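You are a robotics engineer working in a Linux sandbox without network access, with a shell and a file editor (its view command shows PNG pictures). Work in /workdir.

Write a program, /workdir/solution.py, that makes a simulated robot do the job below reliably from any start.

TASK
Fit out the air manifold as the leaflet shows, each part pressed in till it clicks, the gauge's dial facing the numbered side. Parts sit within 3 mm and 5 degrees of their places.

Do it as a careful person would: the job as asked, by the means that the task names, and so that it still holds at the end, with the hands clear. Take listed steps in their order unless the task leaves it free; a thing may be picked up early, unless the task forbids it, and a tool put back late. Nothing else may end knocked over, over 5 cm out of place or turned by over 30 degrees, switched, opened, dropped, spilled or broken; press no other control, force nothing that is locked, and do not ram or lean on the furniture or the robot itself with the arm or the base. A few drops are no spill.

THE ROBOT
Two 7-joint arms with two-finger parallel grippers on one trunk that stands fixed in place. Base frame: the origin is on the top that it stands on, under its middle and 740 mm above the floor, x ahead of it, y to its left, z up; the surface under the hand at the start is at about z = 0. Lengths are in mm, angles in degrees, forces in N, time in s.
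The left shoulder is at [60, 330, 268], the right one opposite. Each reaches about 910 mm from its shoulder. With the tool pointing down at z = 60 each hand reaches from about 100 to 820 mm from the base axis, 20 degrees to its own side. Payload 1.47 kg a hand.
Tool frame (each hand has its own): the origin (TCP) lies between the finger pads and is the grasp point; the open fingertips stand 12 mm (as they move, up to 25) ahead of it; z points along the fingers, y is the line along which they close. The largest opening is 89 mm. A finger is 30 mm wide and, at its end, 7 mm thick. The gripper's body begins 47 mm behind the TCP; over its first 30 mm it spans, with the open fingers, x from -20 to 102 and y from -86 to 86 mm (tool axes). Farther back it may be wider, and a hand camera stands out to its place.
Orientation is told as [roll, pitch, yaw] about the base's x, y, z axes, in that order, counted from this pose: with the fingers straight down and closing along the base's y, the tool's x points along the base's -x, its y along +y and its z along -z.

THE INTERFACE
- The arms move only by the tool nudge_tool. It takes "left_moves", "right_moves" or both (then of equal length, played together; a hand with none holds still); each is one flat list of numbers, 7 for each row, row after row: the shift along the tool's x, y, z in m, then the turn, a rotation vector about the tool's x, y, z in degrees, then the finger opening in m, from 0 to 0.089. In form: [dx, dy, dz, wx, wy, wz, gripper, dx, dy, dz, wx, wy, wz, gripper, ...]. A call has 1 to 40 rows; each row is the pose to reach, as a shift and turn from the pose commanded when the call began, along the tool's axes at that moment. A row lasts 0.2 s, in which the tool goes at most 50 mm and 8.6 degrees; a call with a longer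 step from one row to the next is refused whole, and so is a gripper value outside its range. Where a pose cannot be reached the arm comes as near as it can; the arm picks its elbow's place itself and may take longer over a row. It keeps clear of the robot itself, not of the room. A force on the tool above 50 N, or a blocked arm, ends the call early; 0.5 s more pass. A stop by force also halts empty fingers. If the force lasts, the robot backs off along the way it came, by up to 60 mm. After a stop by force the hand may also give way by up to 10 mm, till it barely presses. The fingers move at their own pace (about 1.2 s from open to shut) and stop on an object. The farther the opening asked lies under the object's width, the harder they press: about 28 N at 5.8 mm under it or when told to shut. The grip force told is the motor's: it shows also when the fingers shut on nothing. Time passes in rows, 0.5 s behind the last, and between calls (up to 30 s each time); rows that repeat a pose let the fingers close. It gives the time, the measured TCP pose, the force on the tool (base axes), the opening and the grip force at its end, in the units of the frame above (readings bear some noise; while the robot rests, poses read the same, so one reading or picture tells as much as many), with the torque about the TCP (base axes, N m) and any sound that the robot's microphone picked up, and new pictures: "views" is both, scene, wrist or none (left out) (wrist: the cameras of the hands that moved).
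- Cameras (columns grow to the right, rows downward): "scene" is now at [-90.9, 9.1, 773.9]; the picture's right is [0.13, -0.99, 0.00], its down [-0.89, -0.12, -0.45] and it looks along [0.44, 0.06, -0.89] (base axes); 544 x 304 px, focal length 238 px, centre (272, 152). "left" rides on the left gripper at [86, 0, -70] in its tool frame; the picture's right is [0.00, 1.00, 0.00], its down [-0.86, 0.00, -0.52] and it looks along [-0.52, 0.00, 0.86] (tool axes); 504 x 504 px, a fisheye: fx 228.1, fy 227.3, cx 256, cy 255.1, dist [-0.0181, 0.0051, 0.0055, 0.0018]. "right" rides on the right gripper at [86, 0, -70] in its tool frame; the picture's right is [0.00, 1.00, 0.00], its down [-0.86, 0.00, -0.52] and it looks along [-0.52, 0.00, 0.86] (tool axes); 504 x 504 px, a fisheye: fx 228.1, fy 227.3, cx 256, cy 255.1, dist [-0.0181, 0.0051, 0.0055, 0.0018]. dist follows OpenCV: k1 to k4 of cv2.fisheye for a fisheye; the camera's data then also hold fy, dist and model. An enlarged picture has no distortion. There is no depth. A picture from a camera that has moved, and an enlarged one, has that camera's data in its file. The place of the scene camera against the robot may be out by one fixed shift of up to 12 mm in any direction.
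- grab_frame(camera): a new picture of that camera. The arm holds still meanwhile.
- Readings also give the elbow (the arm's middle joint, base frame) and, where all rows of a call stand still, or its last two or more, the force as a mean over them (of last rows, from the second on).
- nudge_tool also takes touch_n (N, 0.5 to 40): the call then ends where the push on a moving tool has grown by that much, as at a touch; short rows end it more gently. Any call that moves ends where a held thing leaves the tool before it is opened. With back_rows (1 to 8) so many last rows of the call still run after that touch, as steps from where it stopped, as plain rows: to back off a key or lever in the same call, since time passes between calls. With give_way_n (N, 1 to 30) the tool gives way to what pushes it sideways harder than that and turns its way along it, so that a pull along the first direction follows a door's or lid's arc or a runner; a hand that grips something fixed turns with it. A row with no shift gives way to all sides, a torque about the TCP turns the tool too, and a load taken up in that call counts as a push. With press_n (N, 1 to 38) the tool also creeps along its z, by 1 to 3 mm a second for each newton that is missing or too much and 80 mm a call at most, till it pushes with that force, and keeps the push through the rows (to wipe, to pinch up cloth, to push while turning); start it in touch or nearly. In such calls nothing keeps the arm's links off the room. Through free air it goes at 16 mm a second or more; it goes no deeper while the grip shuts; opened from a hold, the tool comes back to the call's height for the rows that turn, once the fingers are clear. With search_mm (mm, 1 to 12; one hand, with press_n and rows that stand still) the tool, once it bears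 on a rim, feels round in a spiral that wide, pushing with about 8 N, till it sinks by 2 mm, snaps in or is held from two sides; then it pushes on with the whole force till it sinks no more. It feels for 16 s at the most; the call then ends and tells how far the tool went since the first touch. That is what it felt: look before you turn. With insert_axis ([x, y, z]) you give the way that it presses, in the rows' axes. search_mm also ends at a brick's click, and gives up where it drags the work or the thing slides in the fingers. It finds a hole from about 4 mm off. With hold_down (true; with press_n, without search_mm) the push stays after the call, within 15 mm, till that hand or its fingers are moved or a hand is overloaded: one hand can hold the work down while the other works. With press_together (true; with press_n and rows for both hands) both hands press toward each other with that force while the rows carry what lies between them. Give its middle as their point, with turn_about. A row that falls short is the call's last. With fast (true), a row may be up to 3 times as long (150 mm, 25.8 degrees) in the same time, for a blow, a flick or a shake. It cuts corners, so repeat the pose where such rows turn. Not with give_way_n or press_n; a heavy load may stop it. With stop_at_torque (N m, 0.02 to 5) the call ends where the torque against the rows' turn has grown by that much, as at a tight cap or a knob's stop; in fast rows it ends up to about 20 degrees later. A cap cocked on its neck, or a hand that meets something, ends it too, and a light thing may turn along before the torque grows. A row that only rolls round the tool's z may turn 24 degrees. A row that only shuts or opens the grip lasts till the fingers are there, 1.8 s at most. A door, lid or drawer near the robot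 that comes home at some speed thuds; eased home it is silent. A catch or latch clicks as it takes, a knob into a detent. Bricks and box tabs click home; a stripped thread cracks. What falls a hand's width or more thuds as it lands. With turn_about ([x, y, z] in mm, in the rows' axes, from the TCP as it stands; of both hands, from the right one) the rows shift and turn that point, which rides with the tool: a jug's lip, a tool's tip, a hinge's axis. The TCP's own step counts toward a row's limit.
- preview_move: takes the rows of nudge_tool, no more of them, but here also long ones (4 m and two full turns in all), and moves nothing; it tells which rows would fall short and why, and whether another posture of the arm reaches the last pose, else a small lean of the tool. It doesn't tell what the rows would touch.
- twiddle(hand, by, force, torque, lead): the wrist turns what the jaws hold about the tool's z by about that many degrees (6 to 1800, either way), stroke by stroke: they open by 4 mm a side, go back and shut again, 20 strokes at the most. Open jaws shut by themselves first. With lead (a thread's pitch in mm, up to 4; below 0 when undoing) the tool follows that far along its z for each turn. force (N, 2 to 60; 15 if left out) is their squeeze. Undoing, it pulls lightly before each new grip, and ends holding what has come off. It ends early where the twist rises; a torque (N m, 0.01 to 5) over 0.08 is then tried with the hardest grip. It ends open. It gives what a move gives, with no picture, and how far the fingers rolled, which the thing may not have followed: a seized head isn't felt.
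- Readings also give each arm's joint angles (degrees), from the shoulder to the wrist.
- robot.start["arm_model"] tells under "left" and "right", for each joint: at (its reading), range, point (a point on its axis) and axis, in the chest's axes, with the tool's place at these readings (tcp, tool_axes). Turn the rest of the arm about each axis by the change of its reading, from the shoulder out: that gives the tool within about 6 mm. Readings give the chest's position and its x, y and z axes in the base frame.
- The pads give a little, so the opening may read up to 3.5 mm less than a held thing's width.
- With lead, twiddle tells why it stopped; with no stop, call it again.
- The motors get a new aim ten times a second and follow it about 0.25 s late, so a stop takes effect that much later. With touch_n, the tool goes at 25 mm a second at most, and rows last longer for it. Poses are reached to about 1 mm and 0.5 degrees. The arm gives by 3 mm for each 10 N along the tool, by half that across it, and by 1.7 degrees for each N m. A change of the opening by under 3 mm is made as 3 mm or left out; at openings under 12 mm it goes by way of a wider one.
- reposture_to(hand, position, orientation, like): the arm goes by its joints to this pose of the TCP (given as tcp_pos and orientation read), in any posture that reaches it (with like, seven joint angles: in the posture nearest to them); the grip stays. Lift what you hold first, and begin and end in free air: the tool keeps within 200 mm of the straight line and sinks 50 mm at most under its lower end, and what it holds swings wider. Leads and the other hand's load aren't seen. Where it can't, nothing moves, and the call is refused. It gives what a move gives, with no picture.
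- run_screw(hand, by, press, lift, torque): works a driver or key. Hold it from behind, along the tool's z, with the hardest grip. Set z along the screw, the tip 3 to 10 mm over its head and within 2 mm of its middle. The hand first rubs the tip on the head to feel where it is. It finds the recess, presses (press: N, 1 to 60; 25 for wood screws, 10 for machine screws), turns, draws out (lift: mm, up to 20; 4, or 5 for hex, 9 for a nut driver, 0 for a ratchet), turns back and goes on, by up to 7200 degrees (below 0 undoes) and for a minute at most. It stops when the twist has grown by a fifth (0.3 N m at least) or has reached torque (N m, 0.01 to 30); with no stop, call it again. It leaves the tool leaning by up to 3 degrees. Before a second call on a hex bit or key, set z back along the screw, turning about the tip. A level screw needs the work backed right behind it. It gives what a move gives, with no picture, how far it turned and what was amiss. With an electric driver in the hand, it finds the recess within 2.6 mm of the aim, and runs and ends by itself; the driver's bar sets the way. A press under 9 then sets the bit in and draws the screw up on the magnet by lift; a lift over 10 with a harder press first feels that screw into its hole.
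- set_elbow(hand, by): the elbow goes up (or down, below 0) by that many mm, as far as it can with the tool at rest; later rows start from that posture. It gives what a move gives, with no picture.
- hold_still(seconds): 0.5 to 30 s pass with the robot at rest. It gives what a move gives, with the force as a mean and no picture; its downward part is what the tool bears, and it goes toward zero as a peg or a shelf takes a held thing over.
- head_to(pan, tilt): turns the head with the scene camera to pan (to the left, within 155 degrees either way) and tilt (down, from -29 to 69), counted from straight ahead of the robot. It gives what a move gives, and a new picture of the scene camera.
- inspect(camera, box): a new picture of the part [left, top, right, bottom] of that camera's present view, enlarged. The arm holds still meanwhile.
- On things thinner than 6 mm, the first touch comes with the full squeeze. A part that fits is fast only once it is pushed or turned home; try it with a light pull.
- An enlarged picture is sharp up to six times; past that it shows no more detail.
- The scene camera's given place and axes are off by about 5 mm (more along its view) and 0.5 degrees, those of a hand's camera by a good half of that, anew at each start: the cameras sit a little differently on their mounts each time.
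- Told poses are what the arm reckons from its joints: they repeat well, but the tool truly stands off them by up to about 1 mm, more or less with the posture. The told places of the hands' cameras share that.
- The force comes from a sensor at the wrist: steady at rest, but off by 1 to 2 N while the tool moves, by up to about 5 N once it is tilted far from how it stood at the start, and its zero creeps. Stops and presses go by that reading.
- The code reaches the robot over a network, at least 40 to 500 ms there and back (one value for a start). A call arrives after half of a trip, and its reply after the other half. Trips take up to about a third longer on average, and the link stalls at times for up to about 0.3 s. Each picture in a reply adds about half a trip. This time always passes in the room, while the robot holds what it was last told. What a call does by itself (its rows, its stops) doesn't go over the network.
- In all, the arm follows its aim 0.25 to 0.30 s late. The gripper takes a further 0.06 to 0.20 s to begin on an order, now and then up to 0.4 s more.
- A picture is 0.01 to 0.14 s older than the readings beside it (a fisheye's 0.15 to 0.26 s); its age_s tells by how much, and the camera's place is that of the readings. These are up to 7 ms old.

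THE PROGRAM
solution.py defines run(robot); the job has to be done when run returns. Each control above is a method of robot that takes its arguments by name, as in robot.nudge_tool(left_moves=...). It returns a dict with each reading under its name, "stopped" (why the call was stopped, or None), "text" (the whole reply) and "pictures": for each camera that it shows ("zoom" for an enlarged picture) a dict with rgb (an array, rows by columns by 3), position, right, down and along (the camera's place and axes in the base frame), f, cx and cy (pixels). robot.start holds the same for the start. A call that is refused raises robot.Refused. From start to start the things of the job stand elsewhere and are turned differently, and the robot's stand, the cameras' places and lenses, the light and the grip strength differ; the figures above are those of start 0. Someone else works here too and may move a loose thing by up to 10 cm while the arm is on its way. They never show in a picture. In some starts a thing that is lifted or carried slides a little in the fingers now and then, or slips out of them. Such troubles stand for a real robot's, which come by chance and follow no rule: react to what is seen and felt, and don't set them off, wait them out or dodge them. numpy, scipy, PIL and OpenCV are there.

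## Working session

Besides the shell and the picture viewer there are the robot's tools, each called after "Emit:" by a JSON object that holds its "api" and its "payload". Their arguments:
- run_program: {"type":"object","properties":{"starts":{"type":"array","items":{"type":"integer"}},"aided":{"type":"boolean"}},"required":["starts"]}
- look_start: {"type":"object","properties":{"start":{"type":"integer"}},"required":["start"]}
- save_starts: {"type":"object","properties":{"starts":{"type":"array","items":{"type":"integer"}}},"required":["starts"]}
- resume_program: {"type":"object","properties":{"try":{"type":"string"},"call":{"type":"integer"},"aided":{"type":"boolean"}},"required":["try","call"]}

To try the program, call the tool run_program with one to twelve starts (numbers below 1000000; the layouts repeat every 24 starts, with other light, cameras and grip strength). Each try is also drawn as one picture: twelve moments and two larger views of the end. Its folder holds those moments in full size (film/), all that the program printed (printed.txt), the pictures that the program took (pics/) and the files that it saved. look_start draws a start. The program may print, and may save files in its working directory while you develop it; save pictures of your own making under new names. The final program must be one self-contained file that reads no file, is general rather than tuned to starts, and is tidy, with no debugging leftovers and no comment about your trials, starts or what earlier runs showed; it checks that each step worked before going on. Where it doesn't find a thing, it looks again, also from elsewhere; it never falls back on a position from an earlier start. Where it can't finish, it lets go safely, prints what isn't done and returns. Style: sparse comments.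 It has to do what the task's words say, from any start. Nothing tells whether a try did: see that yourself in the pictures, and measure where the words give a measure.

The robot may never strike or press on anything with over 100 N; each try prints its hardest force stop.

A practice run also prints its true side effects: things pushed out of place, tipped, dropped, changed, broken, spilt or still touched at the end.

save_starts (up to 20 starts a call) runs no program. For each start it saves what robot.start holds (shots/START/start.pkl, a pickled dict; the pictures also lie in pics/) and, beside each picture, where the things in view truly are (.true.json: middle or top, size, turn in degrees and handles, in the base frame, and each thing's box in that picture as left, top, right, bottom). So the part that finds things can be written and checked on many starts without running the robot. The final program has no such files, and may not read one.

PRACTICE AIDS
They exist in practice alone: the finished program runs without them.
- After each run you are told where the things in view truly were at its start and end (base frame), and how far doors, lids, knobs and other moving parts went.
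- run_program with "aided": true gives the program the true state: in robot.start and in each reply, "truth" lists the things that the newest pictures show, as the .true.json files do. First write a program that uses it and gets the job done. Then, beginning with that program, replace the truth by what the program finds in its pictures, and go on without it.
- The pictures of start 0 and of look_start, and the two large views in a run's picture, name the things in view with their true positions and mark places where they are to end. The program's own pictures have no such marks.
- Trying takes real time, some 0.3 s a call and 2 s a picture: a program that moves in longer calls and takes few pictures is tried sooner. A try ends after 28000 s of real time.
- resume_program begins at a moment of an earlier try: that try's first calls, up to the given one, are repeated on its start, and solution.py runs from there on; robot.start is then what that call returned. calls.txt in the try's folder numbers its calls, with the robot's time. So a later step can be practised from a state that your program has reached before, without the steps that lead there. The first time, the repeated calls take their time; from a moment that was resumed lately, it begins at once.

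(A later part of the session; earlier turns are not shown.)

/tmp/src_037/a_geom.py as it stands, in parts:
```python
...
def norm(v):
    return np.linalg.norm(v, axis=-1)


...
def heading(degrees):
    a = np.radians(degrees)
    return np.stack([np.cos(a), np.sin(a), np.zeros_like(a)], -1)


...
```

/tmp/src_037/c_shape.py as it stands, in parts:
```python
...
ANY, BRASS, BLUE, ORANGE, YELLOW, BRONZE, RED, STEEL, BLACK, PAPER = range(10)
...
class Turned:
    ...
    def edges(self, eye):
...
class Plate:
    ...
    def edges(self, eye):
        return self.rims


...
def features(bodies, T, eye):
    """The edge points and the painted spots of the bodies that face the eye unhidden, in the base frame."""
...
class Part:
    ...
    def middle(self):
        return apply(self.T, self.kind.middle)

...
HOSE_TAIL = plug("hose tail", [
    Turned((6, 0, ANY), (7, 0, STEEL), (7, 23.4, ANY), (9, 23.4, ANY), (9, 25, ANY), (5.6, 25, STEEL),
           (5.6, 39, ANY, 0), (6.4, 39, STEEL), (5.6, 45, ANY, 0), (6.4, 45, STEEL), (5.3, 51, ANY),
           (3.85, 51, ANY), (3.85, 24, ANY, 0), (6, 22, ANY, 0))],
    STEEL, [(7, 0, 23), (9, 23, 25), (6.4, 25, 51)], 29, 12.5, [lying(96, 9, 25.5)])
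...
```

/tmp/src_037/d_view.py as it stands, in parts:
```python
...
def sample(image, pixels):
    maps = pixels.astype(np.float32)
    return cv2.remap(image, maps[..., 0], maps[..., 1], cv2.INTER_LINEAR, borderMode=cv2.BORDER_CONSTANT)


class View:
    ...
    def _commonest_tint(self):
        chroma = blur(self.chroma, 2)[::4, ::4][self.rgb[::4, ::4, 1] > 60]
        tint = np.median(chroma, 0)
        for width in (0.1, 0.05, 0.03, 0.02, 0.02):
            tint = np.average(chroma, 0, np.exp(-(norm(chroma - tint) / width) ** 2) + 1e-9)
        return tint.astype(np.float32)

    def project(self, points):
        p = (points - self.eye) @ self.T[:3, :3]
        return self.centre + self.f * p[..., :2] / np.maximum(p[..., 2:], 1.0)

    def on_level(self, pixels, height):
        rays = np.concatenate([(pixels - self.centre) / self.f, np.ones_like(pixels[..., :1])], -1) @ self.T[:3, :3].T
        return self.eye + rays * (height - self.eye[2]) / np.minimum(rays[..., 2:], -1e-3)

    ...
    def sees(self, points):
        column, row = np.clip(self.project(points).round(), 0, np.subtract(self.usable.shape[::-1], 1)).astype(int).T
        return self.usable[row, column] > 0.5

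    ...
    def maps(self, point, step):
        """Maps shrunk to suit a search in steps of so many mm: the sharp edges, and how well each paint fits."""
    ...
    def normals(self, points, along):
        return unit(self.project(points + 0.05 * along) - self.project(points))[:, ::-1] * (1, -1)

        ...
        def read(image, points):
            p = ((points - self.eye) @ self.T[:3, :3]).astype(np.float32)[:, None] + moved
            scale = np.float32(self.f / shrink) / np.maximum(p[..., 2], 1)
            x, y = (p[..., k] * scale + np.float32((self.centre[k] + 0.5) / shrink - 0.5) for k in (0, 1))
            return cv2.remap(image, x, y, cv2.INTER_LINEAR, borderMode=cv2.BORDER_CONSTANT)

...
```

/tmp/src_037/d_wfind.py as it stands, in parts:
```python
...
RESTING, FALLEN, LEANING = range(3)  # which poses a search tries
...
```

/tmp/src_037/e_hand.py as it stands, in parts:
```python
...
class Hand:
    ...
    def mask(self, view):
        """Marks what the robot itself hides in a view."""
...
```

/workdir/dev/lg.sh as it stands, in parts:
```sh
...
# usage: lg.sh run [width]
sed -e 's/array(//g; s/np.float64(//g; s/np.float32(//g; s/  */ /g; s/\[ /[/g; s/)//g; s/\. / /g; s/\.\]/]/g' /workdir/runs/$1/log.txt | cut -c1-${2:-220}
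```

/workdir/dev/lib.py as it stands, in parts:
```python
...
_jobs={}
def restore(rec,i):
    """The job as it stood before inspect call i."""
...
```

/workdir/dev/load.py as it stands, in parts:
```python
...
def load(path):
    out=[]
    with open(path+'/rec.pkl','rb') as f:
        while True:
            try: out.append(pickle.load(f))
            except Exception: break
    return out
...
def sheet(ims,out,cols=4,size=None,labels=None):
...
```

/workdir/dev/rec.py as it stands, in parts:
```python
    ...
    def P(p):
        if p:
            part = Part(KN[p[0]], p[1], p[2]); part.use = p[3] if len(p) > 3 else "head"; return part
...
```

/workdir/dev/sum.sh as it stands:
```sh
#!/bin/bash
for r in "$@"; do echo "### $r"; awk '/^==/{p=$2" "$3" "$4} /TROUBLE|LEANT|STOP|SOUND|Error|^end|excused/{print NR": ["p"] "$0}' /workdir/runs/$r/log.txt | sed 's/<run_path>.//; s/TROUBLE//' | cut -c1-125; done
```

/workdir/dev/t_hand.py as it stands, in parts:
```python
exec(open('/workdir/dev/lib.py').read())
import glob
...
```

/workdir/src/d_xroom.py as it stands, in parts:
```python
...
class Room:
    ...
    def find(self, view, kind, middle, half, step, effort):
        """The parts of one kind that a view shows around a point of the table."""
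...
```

```bash
cd /workdir; dev/sum.sh 038_start39 038_start41 038_start36 038_start37 038_start38 038_start40; cat runs/038_start*/printed.txt; grep -c "^HOME" runs/038_start*/log.txt
```

```text
### 038_start39
18: []    excused: Refusal: reposture_to was refused: it found no way there; nothing moved
215: [orange collet 5]  the orange collet is not between the fingers 
219: [orange collet 5]  the orange collet is not where it was seen 
324: [hose tail 4]  the hose tail is not where it was seen 
327: [hose tail 4]    excused: Refusal: reposture_to was refused: it found no way there; nothing moved
405: [gauge 3 2040] end 2164 1476.5 809
### 038_start41
16: []    excused: Refusal: reposture_to was refused: it found no way there; nothing moved
209: [hose tail 1]    excused: Trouble: the arm did not get where it was sent
267: [stopper 2 1378] SOUND 540 heard: pop
277: [hose tail 4]  the hose tail is not where it was seen 
296: [hose tail 4]    excused: of the above exception, another exception occurred:
383: [gauge 3 1958] end 2148 1507.1 787
### 038_start36
18: []    excused: Refusal: reposture_to was refused: it found no way there; nothing moved
112: [small cartridge 5]    excused: Trouble: the arm did not get where it was sent
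136: [blue collet 1]  the blue collet is not where it was seen 
234: [orange collet 5] SOUND 444 heard: pop
356: [gauge 3 1796]  the gauge has moved 
382: [gauge 3 1796] end 1922 1220.6 730
### 038_start37
30: [large cartridge 1]  the large cartridge is not between the fingers 
34: [large cartridge 1]  the large cartridge is not where it was seen 
264: [stopper 2 1439]    excused: Refusal: reposture_to was refused: it found no way there; nothing moved
295: [hose tail 4]    excused: Refusal: reposture_to was refused: it found no way there; nothing moved
329: [silencer 5 1744] STOP 681 nudge_tool stopped in row 5 (left hand): the held thing left the tool; the commanded pose is 
330: [silencer 5 1744]  the silencer slipped out of the left hand 
364: [gauge 3 1894] STOP 743 nudge_tool stopped in row 5 (right hand): the held thing left the tool; the commanded pose is no
365: [gauge 3 1894]  the gauge slipped out of the right hand 
392: [gauge 3 1894] end 2082 1612.5 807
### 038_start38
16: []    excused: Refusal: reposture_to was refused: it found no way there; nothing moved
22: []    excused: Refusal: reposture_to was refused: it found no way there; nothing moved
32: [large cartridge 1]  the large cartridge is not where it was seen 
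35: [large cartridge 1]    excused: Refusal: reposture_to was refused: it found no way there; nothing moved
42: [large cartridge 1]  the large cartridge is not where it was seen 
45: [large cartridge 1]    excused: Refusal: reposture_to was refused: it found no way there; nothing moved
52: [large cartridge 1]  the large cartridge is not where it was seen 
142: [small cartridge 5]  the small cartridge is not between the fingers 
147: [small cartridge 5]  the small cartridge is not where it was seen 
150: [small cartridge 5]    excused: Refusal: reposture_to was refused: it found no way there; nothing moved
156: [small cartridge 5]  the small cartridge is not where it was seen 
159: [small cartridge 5]    excused: Refusal: reposture_to was refused: it found no way there; nothing moved
163: [small cartridge 5]    excused: Refusal: reposture_to was refused: it found no way there; nothing moved
167: [small cartridge 5]  the small cartridge is not where it was seen 
207: [blue collet 2]    excused: Refusal: reposture_to was refused: it found no way there; nothing moved
213: [blue collet 2]  the blue collet has moved 
265: [blue collet 4]  the blue collet has moved 
273: [blue collet 4]  the blue collet is not between the fingers 
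314: [hose tail 1]  the hose tail has moved 
373: [hose tail 4]    excused: Refusal: reposture_to was refused: it found no way there; nothing moved
380: [hose tail 4]  the hose tail is not where it was seen 
385: [hose tail 4]  the hose tail is not where it was seen 
390: [hose tail 4]  the hose tail is not where it was seen 
394: [hose tail 4]    excused: Refusal: reposture_to was refused: it found no way there; nothing moved
427: [silencer 5 2134]    excused: Trouble: no free way for the arm
428: [silencer 5 2134]  the right hand cannot get there 
432: [silencer 5 2134]    excused: Refusal: reposture_to was refused: it found no way there; nothing moved
436: [silencer 5 2134]    excused: Trouble: no free way for the arm
498: [gauge 3 2370] end 2481 1745.4 1051
### 038_start40
18: []    excused: Refusal: reposture_to was refused: it found no way there; nothing moved
26: []    excused: Refusal: reposture_to was refused: it found no way there; nothing moved
41: [large cartridge 1]  the large cartridge is not between the fingers 
317: [hose tail 4]    excused: Refusal: reposture_to was refused: it found no way there; nothing moved
320: [hose tail 4]    excused: Refusal: reposture_to was refused: it found no way there; nothing moved
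414: [gauge 3 1956] end 2071 1346.3 812
runs/038_start36/log.txt:15
runs/038_start37/log.txt:15
runs/038_start38/log.txt:15
runs/038_start39/log.txt:15
runs/038_start40/log.txt:15
runs/038_start41/log.txt:15
```

```bash
cd /workdir; p(){ echo "--- $1"; sed -n "$2p" runs/038_start$1/log.txt | sed 's/np.float64//g; s/array//g' | cut -c1-190; }; p 39 208,222; p 37 23,37; p 38 28,56; p 38 135,172; p 40 34,46
```

```text
--- 39
== orange collet 5 1269 831.5 423
examine orange collet [('orang', ([409.1, 198.6,   8.5]), 0.97, 0.92, 0)] TRUE[-0.1 -1.6  0.5] 0
grasp right head 9.5 29.14 6.1
second [409.1 198.6   8.3] [ 0.   0.  -0.2] 0.86 0.3 TRUE[-0.1 -1.6  0.7] 0
   third 0.84 TRUE[-0.1 -1.6  0.7] 0
   down -0.17787572836305174 [ 0.6 -0.  -0.2] [-0.1 -0.3  0.3]
   take orange collet 19.14 12.1 [ 0.1 -0.2  0.4]
TROUBLE the orange collet is not between the fingers 
examine orange collet [] TRUE[57.9 73.3  0.7] 0
examine orange collet [] TRUE[57.9 73.3  0.7] 0
examine orange collet [] TRUE[57.9 73.3  0.7] 0
TROUBLE the orange collet is not where it was seen 
survey [('orang', (468.0), (272.0), (0.73))]
examine orange collet [('orang', ([467.6, 273. ,   8.5]), 0.9, 0.84, 0)] TRUE[-0.6 -1.   0.5] 0
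grasp left head 5.7 29.14 6.8
--- 37
   tipped 0.68 0.57
grasp right head 6.1 38.1 12.0
   tipped 0.6 0.44
second [102.2 220.2  11.5] [-0.8  0.7 -0.1] 0.58 0.4 TRUE[0.8 0.8 0.5] 0
   third 0.77 TRUE[0.9 0.8 0.5] 0
   down -0.0023449947931848338 [-0.6 -0.2 -0.1] [ 0.3 -0.3  0.1]
   take large cartridge 28.1 21.1 [ 0.3 -0.2  0.1]
TROUBLE the large cartridge is not between the fingers 
examine large cartridge [] TRUE[-58.1 -17.2   0.5] 0
examine large cartridge [('large', ([ 47. , 204.3,  11.8]), 0.47, 0.45, 179), ('small', ([ 52.1, 205.5,  28.2]), 0.53, 0.41, 177)] TRUE[-3.  -1.3  0.2] 0
examine large cartridge [('large', ([ 47. , 204.3,  11.8]), 0.47, 0.45, 179), ('small', ([ 52.1, 205.5,  28.2]), 0.53, 0.41, 177)] TRUE[-3.  -1.3  0.2] 0
TROUBLE the large cartridge is not where it was seen 
survey [('large', (45.0), (202.0), (0.65)), ('large', (421.0), (252.0), (0.65)), ('large', (413.0), (311.0), (0.62))]
REFUSED 114 reposture_to it found no way there; nothing moved
examine large cartridge [('large', ([ 43.8, 202.8,  11.6]), 0.79, 0.75, 1)] TRUE[0.2 0.2 0.4] 0
--- 38
== large cartridge 1 346 192.3 89
examine large cartridge [('small', ([241.6, 369.2,  11.7]), 0.64, 0.37, 1)] TRUE[0.4 3.8 0.3] 0
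examine large cartridge [('small', ([240.9, 371.4,  12.3]), 0.47, 0.52, 176)] TRUE[ 1.1  1.6 -0.3] 0
examine large cartridge [('small', ([240.9, 371.4,  12.3]), 0.47, 0.52, 176)] TRUE[ 1.1  1.6 -0.3] 0
TROUBLE the large cartridge is not where it was seen 
REFUSED 97 reposture_to it found no way there; nothing moved
REFUSED 99 reposture_to it found no way there; nothing moved
   excused: <run_path>.Refusal: reposture_to was refused: it found no way there; nothing moved
REFUSED 100 reposture_to it found no way there; nothing moved
survey [('large', (156.0), (221.0), (0.65)), ('large', (243.0), (371.0), (0.64)), ('large', (132.0), (157.0), (0.62)), ('large', (221.0), (475.0), (0.39)), ('large', (283.0), (544.0), (0.34)
REFUSED 107 reposture_to it found no way there; nothing moved
examine large cartridge [('large', ([155.3, 221.2,  11.5]), 0.33, 0.68, 0)] TRUE[0.7 0.8 0.5] 0
examine large cartridge [('large', ([155.3, 221.2,  11.5]), 0.33, 0.68, 0)] TRUE[0.7 0.8 0.5] 0
examine large cartridge [('large', ([155.3, 221.2,  11.5]), 0.33, 0.68, 0)] TRUE[0.7 0.8 0.5] 0
TROUBLE the large cartridge is not where it was seen 
REFUSED 116 reposture_to it found no way there; nothing moved
REFUSED 118 reposture_to it found no way there; nothing moved
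   excused: <run_path>.Refusal: reposture_to was refused: it found no way there; nothing moved
REFUSED 119 reposture_to it found no way there; nothing moved
survey [('large', (231.0), (245.0), (0.71)), ('large', (156.0), (219.0), (0.66)), ('large', (243.0), (371.0), (0.64)), ('large', (132.0), (156.0), (0.62)), ('large', (221.0), (475.0), (0.39)
REFUSED 126 reposture_to it found no way there; nothing moved
examine large cartridge [('small', ([229.7, 246.4,  11.8]), 0.53, 0.37, 2)] TRUE[-73.7 -24.4   0.2] 0
examine large cartridge [('small', ([231.5, 246.4,  12.5]), 0.84, 0.4, 179), ('large', ([229. , 243.8,  28.5]), 0.49, 0.42, 179)] TRUE[-75.5 -24.4  -0.5] 0
examine large cartridge [('small', ([231.5, 246.4,  12.5]), 0.84, 0.4, 179), ('large', ([229. , 243.8,  28.5]), 0.49, 0.42, 179)] TRUE[-75.5 -24.4  -0.5] 0
TROUBLE the large cartridge is not where it was seen 
REFUSED 136 reposture_to it found no way there; nothing moved
survey [('large', (156.0), (219.0), (0.66)), ('large', (243.0), (371.0), (0.64)), ('large', (132.0), (156.0), (0.62)), ('large', (229.0), (245.0), (0.6)), ('large', (221.0), (475.0), (0.39))
REFUSED 143 reposture_to it found no way there; nothing moved
examine large cartridge [('large', ([131.9, 158.4,  11.7]), 0.77, 0.69, 1)] TRUE[0.1 0.6 0.3] 0
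--- 38
   tipped 0.49 0.35
grasp right stem 98.2 30.3 95.8
   tipped 0.4 0.36
second [229.  247.3  12.3] [ 0. -0.  0.] 0.4 175.9 TRUE[-1.   0.7  5.7] 0
   third 0.35 TRUE[-1.1  0.7  5.7] 0
   down 2.157100526160975 [0.3 0.2 2.2] [-0.4 -0.9  3.5]
   take small cartridge 20.3 24.0 [-1.5  0.1  3.1]
TROUBLE the small cartridge is not between the fingers 
REFUSED 308 reposture_to it found no way there; nothing moved
examine small cartridge [('small', ([281.5, 542.7,  11.8]), 0.58, 0.42, 2)] TRUE[ -53.5 -294.7    6.2] 0
examine small cartridge [('large', ([280.8, 542.6,  28.9]), 0.61, 0.61, 179), ('small', ([281.5, 542.7,  11.8]), 0.58, 0.42, 2)] TRUE[ -52.8 -294.6  -10.9] 0
examine small cartridge [('large', ([280.8, 542.6,  28.9]), 0.61, 0.61, 179), ('small', ([281.5, 542.7,  11.8]), 0.58, 0.42, 2)] TRUE[ -52.8 -294.6  -10.9] 0
TROUBLE the small cartridge is not where it was seen 
REFUSED 329 reposture_to it found no way there; nothing moved
REFUSED 331 reposture_to it found no way there; nothing moved
   excused: <run_path>.Refusal: reposture_to was refused: it found no way there; nothing moved
REFUSED 332 reposture_to it found no way there; nothing moved
survey [('small', (230.0), (248.0), (0.66)), ('small', (295.0), (-311.0), (0.44)), ('small', (275.0), (540.0), (0.42)), ('small', (291.0), (-377.0), (0.4)), ('small', (232.0), (-379.0), (0.4
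examine small cartridge [('small', ([224.3, 252.2,  11.6]), 0.44, 0.3, 0)] TRUE[ 3.7 -4.2  6.4] 0
examine small cartridge [('small', ([224.5, 249. ,  27.3]), 0.71, 0.42, 176), ('large', ([223.1, 249. ,  12.4]), 0.45, 0.39, 176)] TRUE[ 3.5 -1.  -9.3] 0
examine small cartridge [('small', ([224.5, 249. ,  27.3]), 0.71, 0.42, 176), ('large', ([223.1, 249. ,  12.4]), 0.45, 0.39, 176)] TRUE[ 3.5 -1.  -9.3] 0
TROUBLE the small cartridge is not where it was seen 
REFUSED 345 reposture_to it found no way there; nothing moved
REFUSED 347 reposture_to it found no way there; nothing moved
   excused: <run_path>.Refusal: reposture_to was refused: it found no way there; nothing moved
REFUSED 348 reposture_to it found no way there; nothing moved
REFUSED 365 reposture_to it found no way there; nothing moved
REFUSED 367 reposture_to it found no way there; nothing moved
   excused: <run_path>.Refusal: reposture_to was refused: it found no way there; nothing moved
REFUSED 368 reposture_to it found no way there; nothing moved
survey [('small', (228.0), (247.0), (0.71)), ('small', (224.0), (248.0), (0.67)), ('small', (295.0), (-311.0), (0.44)), ('small', (275.0), (540.0), (0.42)), ('small', (291.0), (-377.0), (0.4
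examine small cartridge [('small', ([229. , 247.7,  13.7]), 0.82, 0.62, 1)] TRUE[-1.   0.3  4.3] 0
TROUBLE the small cartridge is not where it was seen 
REFUSED 383 reposture_to it found no way there; nothing moved
survey [('small', (228.0), (248.0), (0.68)), ('small', (224.0), (248.0), (0.67)), ('small', (283.0), (543.0), (0.45)), ('small', (295.0), (-311.0), (0.44)), ('small', (224.0), (478.0), (0.43
REFUSED 405 reposture_to it found no way there; nothing moved
examine small cartridge [('small', ([227.9, 246.4,  13.2]), 0.77, 0.78, 1)] TRUE[0.1 1.6 4.8] 0
grasp right head 7.0 33.6 3.5
--- 40
   tipped 0.67 0.63
grasp right head 0.5 38.1 2.4
   tipped 0.66 0.51
second [ 83.  198.6  11.3] [-0.2 -0.2 -0.2] 0.43 0.7 TRUE[-1.  -0.6  0.7] 0
   third 0.74 TRUE[-0.7 -0.   1.1] 0
   down 0.1258885191067268 [-0.3  0.2  0.1] [0.  0.1 0. ]
   take large cartridge 28.1 21.2 [0.  0.  0.1]
TROUBLE the large cartridge is not between the fingers 
examine large cartridge [] TRUE[-23.6 -48.    1.1] 0
examine large cartridge [('small', ([ 88.3, 243.6,  11.5]), 0.91, 0.72, 0), ('large', ([ 59.2, 150.3,  11.5]), 0.57, 0.73, 0)] TRUE[-29.3 -93.6   0.5] 0
   tipped 0.66 0.57
grasp right head 2.0 38.1 -1.7
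   tipped 0.71 0.42
```

```bash
cd /workdir; p(){ echo "--- $1"; sed -n "$2p" runs/038_start$1/log.txt | sed 's/np.float64//g; s/array//g' | cut -c1-170; }; p 38 208,220; p 38 260,280; p 38 309,320; p 38 372,400;  p 41 258,272; p 36 226,238; p 36 350,362
```

```text
--- 38
examine blue collet [('blue ', ([ 263.9, -232.3,   11. ]), 0.91, 0.85, 1)] TRUE[-1.9  2.3 -2. ] 0
grasp left head 2.0 33.5 -1.6
   tipped 0.55 0.52
second [ 263.9 -232.3   11. ] [ 0.  -0.1 -0. ] 0.55 1.2 TRUE[-1.9  2.3 -2. ] 0
   third 0.27 TRUE[-1.9  2.4 -2. ] 0
TROUBLE the blue collet has moved 
examine blue collet [('blue ', ([ 264.8, -229.7,   11.3]), 0.87, 0.88, 2)] TRUE[-2.8 -0.3 -2.3] 0
grasp left head 3.2 33.5 -0.6
   tipped 0.6 0.59
second [ 264.5 -230.2    8.7] [-0.1 -0.4 -2.7] 0.6 2.1 TRUE[-2.5  0.2  0.3] 0
   third 0.62 TRUE[-2.4  0.3  0.4] 0
   down 0.2622986230980438 [-0.2 -0.   0.3] [-0.3  0.  -0.1]
   take blue collet 23.5 23.5 [-0.3 -0.1  0.3]
--- 38
examine blue collet [('blue ', ([393.1,  41.2,   9.5]), 0.88, 0.83, 2)] TRUE[-1.1  0.8 -0.5] 0
grasp right head 4.2 33.5 0.5
   tipped 0.53 0.52
second [392.9  41.2   9.4] [ 0.1 -0.  -0. ] 0.53 1.3 TRUE[-0.9  0.8 -0.4] 0
   third 0.25 TRUE[-1.   0.9 -0.5] 0
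TROUBLE the blue collet has moved 
examine blue collet [('blue ', ([392.2,  41.3,  10.5]), 0.88, 0.85, 3)] TRUE[-0.2  0.7 -1.5] 0
grasp right head 4.2 33.5 0.5
   tipped 0.53 0.53
second [392.1  41.6   9.6] [ 0.1  0.2 -0.9] 0.53 2.0 TRUE[-0.1  0.4 -0.6] 0
   third 0.29 TRUE[ 0.1  0.5 -0.4] 0
   down 0.2563939246504412 [ 0.5 -0.2  0.2] [-0.3  0.2 -0.2]
   take blue collet 23.5 16.7 [-0.4  0.1 -0.4]
TROUBLE the blue collet is not between the fingers 
examine blue collet [] TRUE[51.3 -0.4 -0.4] 0
examine blue collet [('blue ', ([441.7,  39.2,   9. ]), 0.96, 0.88, 0), ('blue ', ([442.2,  20.9,   8.9]), 0.29, 0.19, 178)] TRUE[ 1.3  1.8 -0. ] 0
grasp right head 4.3 33.5 0.6
second [441.8  39.4   8.4] [ 0.2  0.1 -0.6] 0.75 0.4 TRUE[1.2 1.6 0.6] 0
   third 0.75 TRUE[1.2 1.5 0.6] 0
   down 0.6955214618475188 [0.4 0.  0.7] [-0.4  0.4 -0.2]
   take blue collet 23.5 23.5 [-0.2  0.3  0. ]
--- 38
examine hose tail [('hose ', ([411.4, -28.1,   9.5]), 0.66, 0.62, 96)] TRUE[-0.4  2.1 -0.5] 96
grasp right stem 15.5 24.0 12.4
   tipped 0.44 0.41
second [411.5 -28.1   9. ] [ 0.1 -0.  -0.5] 0.44 95.8 TRUE[-0.5  2.1  0. ] 96
   third 0.26 TRUE[-0.6  1.9  0.1] 96
TROUBLE the hose tail has moved 
examine hose tail [('hose ', ([410.6, -27. ,   9.1]), 0.67, 0.56, 95)] TRUE[ 0.4  1.  -0.1] 96
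grasp right stem 12.1 24.0 8.5
   tipped 0.43 0.39
second [410.2 -27.    9. ] [-0.4 -0.  -0.1] 0.43 94.7 TRUE[0.8 1.  0. ] 96
   third 0.47 TRUE[1.  1.1 0. ] 96
   down -0.8911131896031573 [ 0.5 -0.  -0.9] [-0.3  0.4 -0.2]
--- 38
REFUSED 779 reposture_to it found no way there; nothing moved
   excused: <run_path>.Refusal: reposture_to was refused: it found no way there; nothing moved
REFUSED 780 reposture_to it found no way there; nothing moved
survey [('hose ', (290.0), (467.0), (0.32)), ('hose ', (339.0), (42.0), (0.3))]
REFUSED 789 reposture_to it found no way there; nothing moved
examine hose tail [('hose ', ([278.3, 456.1,   9.5]), 0.21, 0.25, 95)] TRUE[  24.7 -294.1   48.5] 0
examine hose tail [('hose ', ([278.3, 456.1,   9.5]), 0.21, 0.25, 95)] TRUE[  24.7 -294.1   48.5] 0
examine hose tail [('hose ', ([278.3, 456.1,   9.5]), 0.21, 0.25, 95)] TRUE[  24.7 -294.1   48.5] 0
TROUBLE the hose tail is not where it was seen 
survey [('hose ', (339.0), (42.0), (0.3)), ('hose ', (221.0), (470.0), (0.3))]
examine hose tail [] TRUE[-36.4 120.3  49.1] 0
examine hose tail [] TRUE[-36.4 120.3  49.1] 0
examine hose tail [] TRUE[-36.4 120.3  49.1] 0
TROUBLE the hose tail is not where it was seen 
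survey [('hose ', (241.0), (90.0), (0.41)), ('hose ', (249.0), (47.0), (0.34)), ('hose ', (221.0), (470.0), (0.3))]
examine hose tail [] TRUE[61.7 72.4 49. ] 0
examine hose tail [] TRUE[61.7 72.4 49. ] 0
examine hose tail [] TRUE[61.7 72.4 49. ] 0
TROUBLE the hose tail is not where it was seen 
survey [('hose ', (123.0), (59.0), (0.4)), ('hose ', (249.0), (47.0), (0.34)), ('hose ', (221.0), (470.0), (0.3))]
REFUSED 819 reposture_to it found no way there; nothing moved
REFUSED 821 reposture_to it found no way there; nothing moved
   excused: <run_path>.Refusal: reposture_to was refused: it found no way there; nothing moved
REFUSED 822 reposture_to it found no way there; nothing moved
examine hose tail [('hose ', ([123.4,  57.8,   8.9]), 0.65, 0.55, 96)] TRUE[ 0.6 -0.8  0.1] 96
grasp right stem 12.0 24.0 10.6
   tipped 0.43 0.42
second [124.1  55.9  10. ] [ 0.7 -1.8  1.1] 0.43 93.3 TRUE[-0.1  1.1 -1. ] 96
   third 0.52 TRUE[-0.1  1.1 -1. ] 96
--- 41
taker [1.1 0.3 0.8] 0.56 TRUE[-0.1  1.9  0.9] 68
   in -0.23086703293691022 [ 0.2  0.3 -0.2] [ 0.8 -0.8 -0.7]
   take stopper 16.8 16.8 [ 0.7 -0.5 -0.1]
port 2 [-0.   0.3 -0.3] 0.04 0.7
in hand stopper [-0.2  0.4  0.5] [0. 0. 0.] 0.62 [25 18 25 34 40 41 20 11 24 21 13]
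    TRUE[ 0.5 -0.6 -1.2] 2
   rim 1.3
in hand stopper [ 0.   0.1 -0. ] [-0.1  0.1  0. ] 0.6 [40 33 33 29 40 40 36 29 20 29 25]
   insert 2.4 of 20.5 [ 0.6 -0.5  2.4]
SOUND 540 heard: pop
   bear {'press_n': 9, 'search_mm': 3.5} [310.6 111.9  88.5] [0.5 0.3 0.3] False
   sought [-1.1 -0.  21.8]
   top [0.2 0.4 1.7] [ 0.8 -0.4  0.8] True
   bear {'press_n': 35, 'give_way_n': 3} [311.2 112.3  98.6] [-1.  -2.7 29.9] True
HOME stopper 2 True 0.5 [-1.5 -2.8]
--- 36
   down 0.4303178434855406 [ 0.4 -0.1  0.4] [-0.1 -0.4 -0.1]
   take orange collet 19.14 19.1 [-0.1 -0.4  0. ]
port 5 [-0.3 -0.   0.1] 0.26 0.76
in hand orange collet [-0.6  0.1  0.1] [ 0.  -0.1 -0. ] 0.81 [58 60 52 59 60 60 10 -4 -1 14  5]
    TRUE[0.1 1.1 0.4] 0
   rim -0.2
in hand orange collet [-0. -0.  0.] [0.1 0.1 0. ] 0.81 [61 61 61 61 61 61 61 10 13 60  7]
   insert 1.5 of 6.5 [ 0.2 -0.1  1.5]
SOUND 444 heard: pop
   bear {'press_n': 9, 'search_mm': 3.5} [302.8   9.9  74. ] [ 0.3 -1.1  1.3] False
   sought [-0.8  0.4  7.6]
   top [-0.  -0.2  1.7] [ 0.2 -0.5  1.3] True
   bear {'press_n': 35, 'give_way_n': 3} [302.4   7.   79.7] [-1.6 -3.8 31.6] True
--- 36
== gauge 3 1796 1130.2 670
examine gauge [('gauge', ([421.6, -45. ,  11.2]), 0.81, 0.68, 86), ('gauge', ([426.9, -88. ,   9.7]), 0.38, 0.18, 89)] TRUE[-2.6 -1.  -1.2] 90
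grasp left stem 0.0 20.0 -3.4
   tipped 0.48 0.51
second [421.4 -45.   10.7] [-0.2 -0.  -0.4] 0.48 86.1 TRUE[-2.4 -1.  -0.7] 90
   third 0.3 TRUE[-2.9 -1.  -0.6] 90
TROUBLE the gauge has moved 
examine gauge [('gauge', ([419.2, -46.7,  11.8]), 0.77, 0.75, 86)] TRUE[-0.2  0.7 -1.8] 90
grasp left stem 9.0 20.0 5.6
   tipped 0.57 0.58
second [419.  -46.7  10. ] [-0.1  0.1 -1.7] 0.57 89.2 TRUE[-0.   0.7 -0. ] 90
   third 0.62 TRUE[-0.   0.7 -0. ] 90
   down 0.05267572362674832 [-0.4  0.1  0. ] [-0.1  0.4  0.5]
```

```bash
cd /workdir; cat > /tmp/q12.py <<'EOF'
exec(open('/workdir/dev/lib.py').read())
rec=load('runs/038_start38'); ims=[]
for i,(n,k,r,s) in enumerate(rec):
    if n=='inspect' and not isinstance(r,str) and (88<i<146 or 290<i<410):
        job,hand,v=restore(rec,i); c=v.on_level(np.array(v.rgb.shape[1::-1])/2,12)
        if 200<norm(v.eye-c)<250:
            im=cv2.resize(v.rgb,(400,400),interpolation=cv2.INTER_AREA); cv2.putText(im,f'{i} {c[:2].round()}',(3,14),0,0.5,(255,255,0)); ims.append(im)
sheet(ims,'/tmp/b.png',5)
EOF
python3 /tmp/q12.py
```

```text
(no output)
```

View /tmp/b.png

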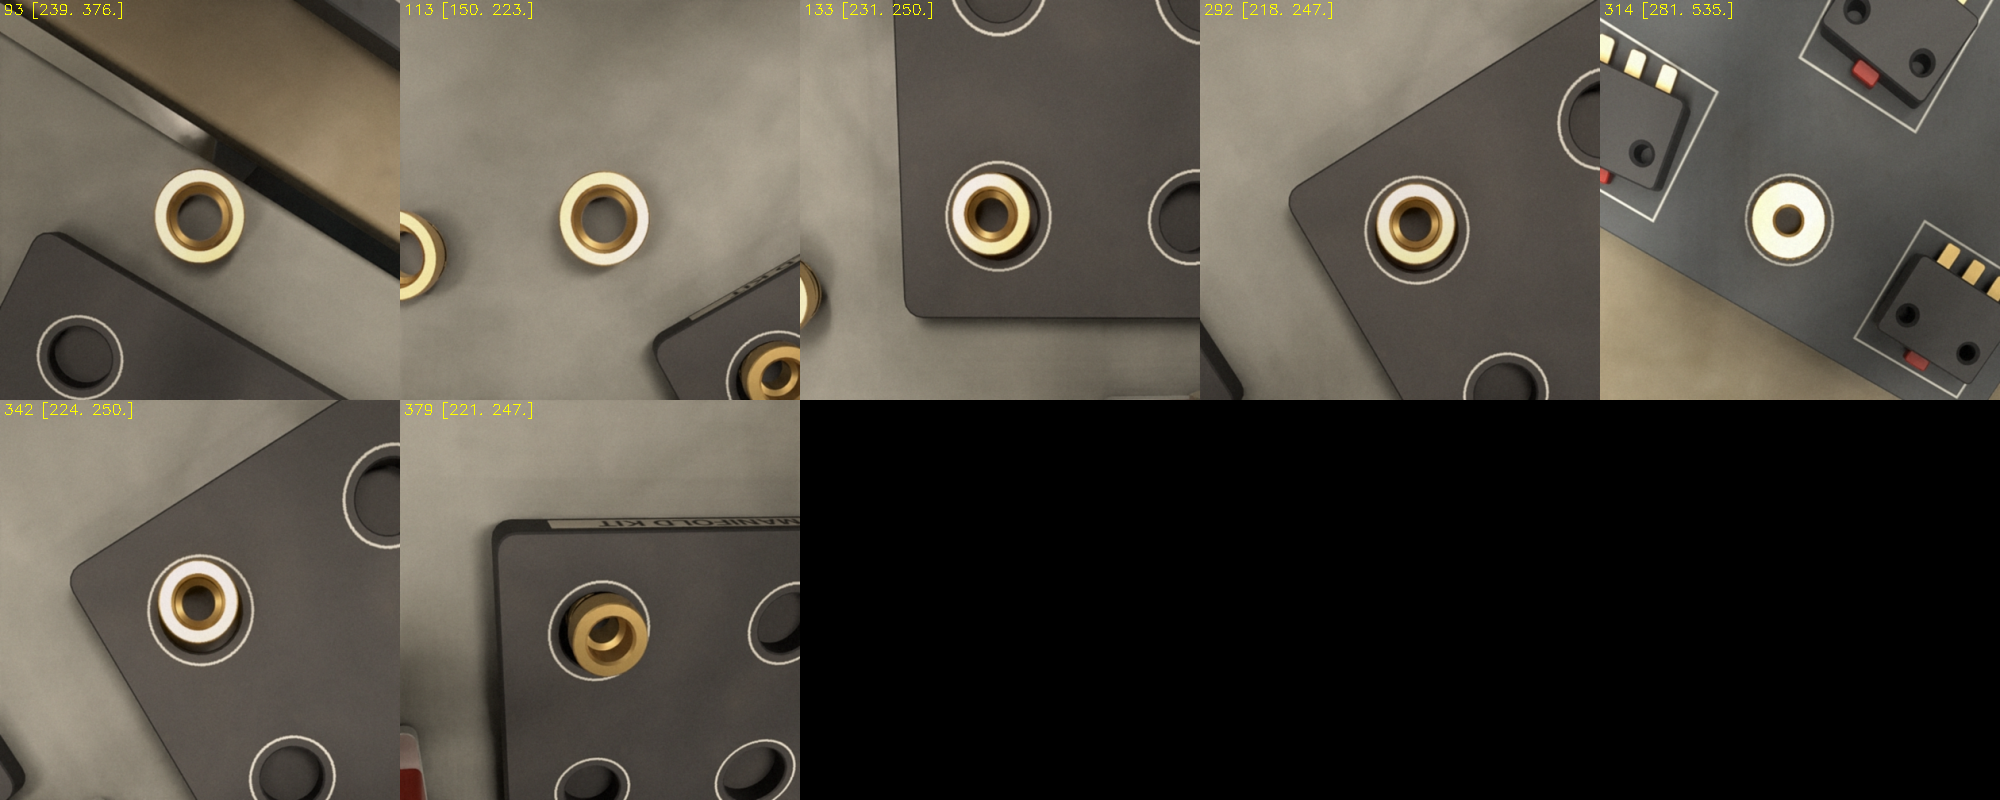

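```bash
cd /workdir; cat > /tmp/q13.py <<'EOF'
exec(open('/workdir/dev/lib.py').read())
rec=load('runs/038_start38'); ims=[]; P=np.array([124,57,9.])
for i,(n,k,r,s) in enumerate(rec):
    if n=='inspect' and not isinstance(r,str) and (i<90 or 740<i<822) and s['rounds']>0:
        job,hand,v=restore(rec,i); c=v.on_level(np.array(v.rgb.shape[1::-1])/2,12); hand.mask(v)
        if norm(v.eye-c)>350 and v.sees(P[None])[0]:
            u=v.project(P); im=cv2.resize(cv2.getRectSubPix(v.rgb,(100,100),tuple(u)),(300,300),interpolation=cv2.INTER_CUBIC)
            f=job.room.find(v,HOSE_TAIL,P,30,2.0,RESTING); sh,ed,pa=v.maps(P,2.0)
            pm=cv2.resize(cv2.getRectSubPix(pa[STEEL],(100//sh,100//sh),tuple((u+.5)/sh-.5)),(300,300))
            cv2.putText(im,f'{i} '+(f'{f[0].coarse:.2f} {f[0].fine:.2f}' if f else '-'),(3,14),0,0.5,(255,255,0)); ims.append(np.vstack([im,np.dstack([pm*255]*3).astype('u1')]))
            print(i,hand.name,v.tint,v._commonest_tint(),v.rgb.shape)
sheet(ims,'/tmp/b.png',6)
EOF
python3 /tmp/q13.py
```

```text
74 left [0.02 0.1 ] [0.02 0.09] (504, 504, 3)
89 right [0.06 0.12] [0.05 0.11] (504, 504, 3)
772 left [0.02 0.1 ] [0.02 0.09] (504, 504, 3)
787 right [0.06 0.12] [0.05 0.11] (504, 504, 3)
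803 left [0.02 0.1 ] [0.02 0.1 ] (504, 504, 3)
807 left [0.02 0.1 ] [0.02 0.1 ] (504, 504, 3)
809 left [0.02 0.1 ] [0.02 0.1 ] (504, 504, 3)
817 left [0.02 0.1 ] [0.02 0.1 ] (504, 504, 3)
```

View /tmp/b.png

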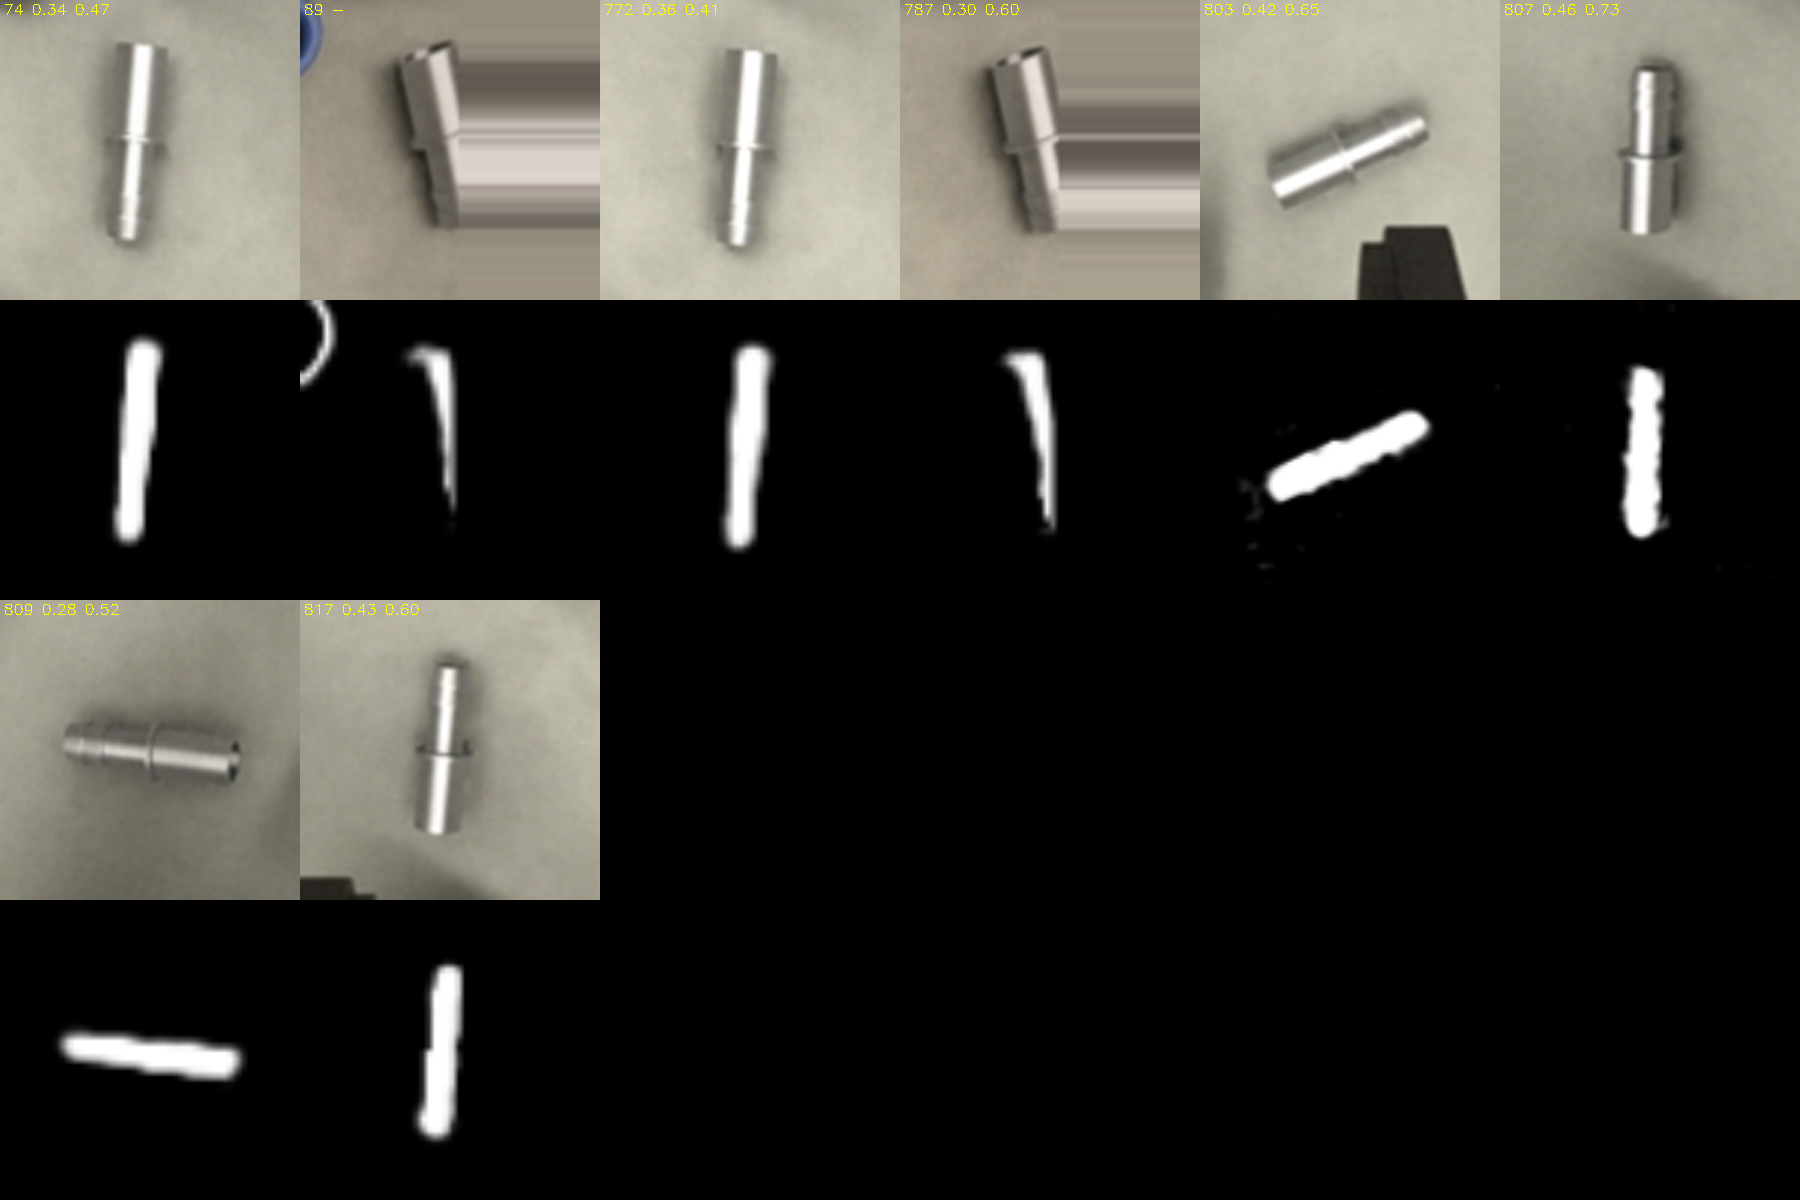

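```bash
cd /workdir; cat > /tmp/q14.py <<'EOF'
exec(open('/workdir/dev/lib.py').read())
import pickle,glob,sys
def comps(view,part,step):
    T=part.T; shrink,edge_map,pm=view.maps(T[:3,3],step); edges,along,spots,paints=features(part.kind.bodies,T,view.eye)
    rd=lambda im,p: sample(im,(view.project(p)[None]+.5)/shrink-.5)[0]
    nx,ny=view.normals(edges,along).T; f=rd(edge_map,edges); seen=max(f[:,2].mean(),.6)
    edge=((nx*nx-ny*ny)*f[:,0]+2*nx*ny*f[:,1]).mean()/seen
    around=heading(np.arange(0,360,20))@view.T[:3,:3].T; beyond=edges[(edges@around.T).argmax(0)]+5*around
    return edge,rd(pm[STEEL],spots).mean()/seen,rd(pm[STEEL],beyond).mean()
rows=[]
runs=sorted(glob.glob('runs/03[468]_start*'))[int(sys.argv[1])::2]
for run in runs:
    rec=load(run); n_done=0
    for i,(n,k,r,s) in enumerate(rec):
        if n=='inspect' and not isinstance(r,str) and s['rounds']>0 and n_done<12:
            job,hand,v=restore(rec,i); c=v.on_level(np.array(v.rgb.shape[1::-1])/2,12)
            if not norm(v.eye-c)>390 or hand.load: continue
            hand.mask(v); n_done+=1
            tr=[np.array(t['centre']) for t in r.get('truth') or [] if 'hose tail' in t['name']]
            for p in job.room.find(v,HOSE_TAIL,c,210,2.0,FALLEN):
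                ok=any(norm((p.middle()-t)[:2])<8 for t in tr)
                if p.score>0.13: rows.append((run,i,ok,p.resting,abs(p.T[2,2])<.5,p.middle(),p.coarse,p.fine,*comps(v,p,2.0)))
    _jobs.clear()
pickle.dump(rows,open(f'/tmp/steel{sys.argv[1]}.pkl','wb'))
EOF
(OMP_NUM_THREADS=1 timeout 560 python3 /tmp/q14.py 0 & OMP_NUM_THREADS=1 timeout 560 python3 /tmp/q14.py 1; wait); ls -la /tmp/steel*.pkl
```

```text
-rw-r--r-- 1 agent agent 21683 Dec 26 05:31 /tmp/steel0.pkl
-rw-r--r-- 1 agent agent 19938 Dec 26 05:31 /tmp/steel1.pkl
```

```bash
cd /workdir; cat > /tmp/q15.py <<'EOF'
import pickle,numpy as np
np.set_printoptions(precision=2,suppress=True,linewidth=200)
R=sum((pickle.load(open(f'/tmp/steel{i}.pkl','rb')) for i in (0,1)),[])
ok=np.array([r[2] for r in R]); rest=np.array([r[3] for r in R]); lying=np.array([r[4] for r in R]); F=np.array([r[6:] for r in R],float)
co,fi,ed,pa,be=F.T; print(len(R),ok.sum(),'lying&rest false',(~ok&rest&lying).sum())
for name,m in (('true',ok),('false lying rest',~ok&rest&lying),('false other',~ok&~(rest&lying))):
    print(name,m.sum()); print(np.percentile(F[m],(2,10,50,90,98),axis=0))
col=np.minimum(pa*(1-be),1)
def rep(n,s):
    t,f=np.sort(s[ok]),np.sort(s[~ok&lying])[::-1]; g=np.sort(s[~ok&~lying])[::-1]
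    print(n,'AUC',round((t[:,None]>f).mean(),3),'true p5,10,25,50',np.percentile(t,(5,10,25,50)),'false lying',f[:8],'upright',g[:5])
rep('now',np.sqrt(co)*fi); rep('col2*now',col**2*np.sqrt(co)*fi); rep('col*sqrt fi',col*np.sqrt(fi)); rep('col2*fi',col**2*fi); rep('sqrt(co) fi col',np.sqrt(co)*fi*col); rep('co',co)
for r,s in sorted(zip(R,np.sqrt(co)*fi*col),key=lambda x:-x[1]):
    if not r[2] and s>0.2: print(r[0][5:],r[1],r[3],r[4],r[5].round(),np.array(r[6:],float))
EOF
python3 /tmp/q15.py
```

```text
301 78 lying&rest false 101
true 78
[[ 0.25  0.41 -0.07  0.59  0.  ]
 [ 0.3   0.48  0.07  0.68  0.  ]
 [ 0.42  0.61  0.22  0.88  0.  ]
 [ 0.58  0.74  0.47  0.97  0.01]
 [ 0.64  0.78  0.59  1.02  0.05]]
false lying rest 101
[[ 0.2   0.3  -0.14  0.27  0.  ]
 [ 0.21  0.35  0.03  0.32  0.  ]
 [ 0.27  0.45  0.15  0.56  0.04]
 [ 0.37  0.53  0.33  0.9   0.15]
 [ 0.44  0.59  0.4   1.02  0.23]]
false other 122
[[ 0.21  0.27 -0.12  0.25  0.  ]
 [ 0.22  0.3   0.03  0.29  0.  ]
 [ 0.3   0.43  0.19  0.75  0.08]
 [ 0.46  0.54  0.35  0.99  0.27]
 [ 0.65  0.63  0.43  1.06  0.39]]
now AUC 0.921 true p5,10,25,50 [0.24 0.28 0.31 0.38] false lying [0.42 0.41 0.4  0.4  0.38 0.37 0.37 0.36] upright [0.37 0.37 0.36 0.35 0.34]
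col2*now AUC 0.938 true p5,10,25,50 [0.12 0.14 0.19 0.27] false lying [0.3  0.28 0.27 0.26 0.24 0.24 0.24 0.24] upright [0.27 0.26 0.21 0.2  0.17]
col*sqrt fi AUC 0.928 true p5,10,25,50 [0.47 0.49 0.56 0.66] false lying [0.71 0.66 0.66 0.65 0.65 0.65 0.64 0.63] upright [0.61 0.59 0.58 0.57 0.57]
col2*fi AUC 0.928 true p5,10,25,50 [0.22 0.24 0.31 0.43] false lying [0.5  0.44 0.44 0.42 0.42 0.42 0.41 0.4 ] upright [0.37 0.35 0.34 0.33 0.32]
sqrt(co) fi col AUC 0.953 true p5,10,25,50 [0.18 0.2  0.25 0.31] false lying [0.33 0.32 0.31 0.31 0.3  0.29 0.26 0.26] upright [0.31 0.28 0.23 0.23 0.21]
co AUC 0.876 true p5,10,25,50 [0.29 0.3  0.36 0.42] false lying [0.51 0.51 0.47 0.47 0.46 0.44 0.43 0.43] upright [0.68 0.67 0.67 0.62 0.55]
034_start25 218 False True [407. 275.  24.] [0.4  0.65 0.08 0.81 0.  ]
038_start41 567 False True [151.  57.  25.] [0.51 0.6  0.22 0.77 0.02]
034_start27 68 False True [ 113. -158.   25.] [0.51 0.57 0.42 0.77 0.  ]
038_start38 70 True True [339. 137.   9.] [0.37 0.51 0.26 1.04 0.05]
034_start31 482 True False [281. 537.  28.] [0.67 0.43 0.57 0.99 0.12]
034_start32 457 False True [ 263. -210.   25.] [0.38 0.59 0.25 0.82 0.  ]
034_start28 84 True True [354.  13.   9.] [0.4  0.47 0.22 1.02 0.04]
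036_start15 226 True False [155. 114.  27.] [0.54 0.42 0.31 1.22 0.25]
034_start31 82 False True [344. -15.  25.] [0.34 0.49 0.28 0.98 0.07]
038_start39 65 True True [285. 567.  10.] [0.46 0.59 0.38 0.66 0.  ]
034_start29 76 True True [280. 453.   9.] [0.34 0.49 0.05 0.9  0.  ]
034_start31 82 True True [344.  31.   9.] [0.34 0.45 0.24 1.04 0.06]
034_start34 64 False True [348. 132.  25.] [0.4  0.48 0.11 0.96 0.11]
038_start38 87 True True [340.  38.   9.] [0.33 0.46 0.26 1.   0.06]
034_start33 86 False True [282. -14.  25.] [0.39 0.47 0.28 0.94 0.11]
038_start40 97 True True [345.  13.   9.] [0.31 0.46 0.2  0.98 0.05]
034_start31 486 False True [283. 443.  25.] [0.33 0.56 0.07 0.74 0.01]
038_start39 635 True False [237. 726.  28.] [0.37 0.42 0.11 1.   0.09]
038_start38 284 True False [283. 541.  28.] [0.67 0.44 0.28 0.74 0.14]
034_start32 90 False True [ 260. -212.   25.] [0.39 0.45 0.08 0.78 0.  ]
034_start25 71 True True [282. 552.   9.] [0.29 0.48 0.07 0.9  0.07]
038_start40 80 False True [291. 461.  25.] [0.41 0.48 0.34 0.69 0.01]
034_start27 81 False True [366. -26.  25.] [0.29 0.47 0.28 0.88 0.06]
038_start39 642 False True [287. 244.  25.] [0.29 0.41 0.15 1.08 0.12]
034_start34 64 True True [286. 466.  10.] [0.47 0.54 0.34 0.61 0.06]
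038_start38 76 False True [342.  12.  25.] [0.22 0.49 0.1  0.97 0.05]
038_start40 491 True True [265. 549.   9.] [0.42 0.45 0.29 0.72 0.  ]
034_start32 71 True True [283. 467.  10.] [0.42 0.53 0.34 0.64 0.03]
038_start41 72 True False [267. 445.  27.] [ 0.29  0.41 -0.09  1.04  0.09]
038_start39 635 False True [397. 764.  25.] [0.43 0.55 0.2  0.57 0.  ]
034_start27 64 True True [261. 474.   9.] [0.39 0.45 0.26 0.74 0.  ]
034_start33 66 True True [340. 158.   9.] [0.31 0.46 0.19 0.84 0.04]
034_start28 67 False True [290. 462.  25.] [0.43 0.47 0.31 0.67 0.03]
038_start41 447 False True [252. 135.  25.] [ 0.4   0.43 -0.07  0.81  0.09]
038_start39 512 True True [200. 587.   9.] [0.44 0.36 0.08 0.89 0.06]
034_start32 453 True True [348.  67.   9.] [0.27 0.45 0.12 0.98 0.11]
```

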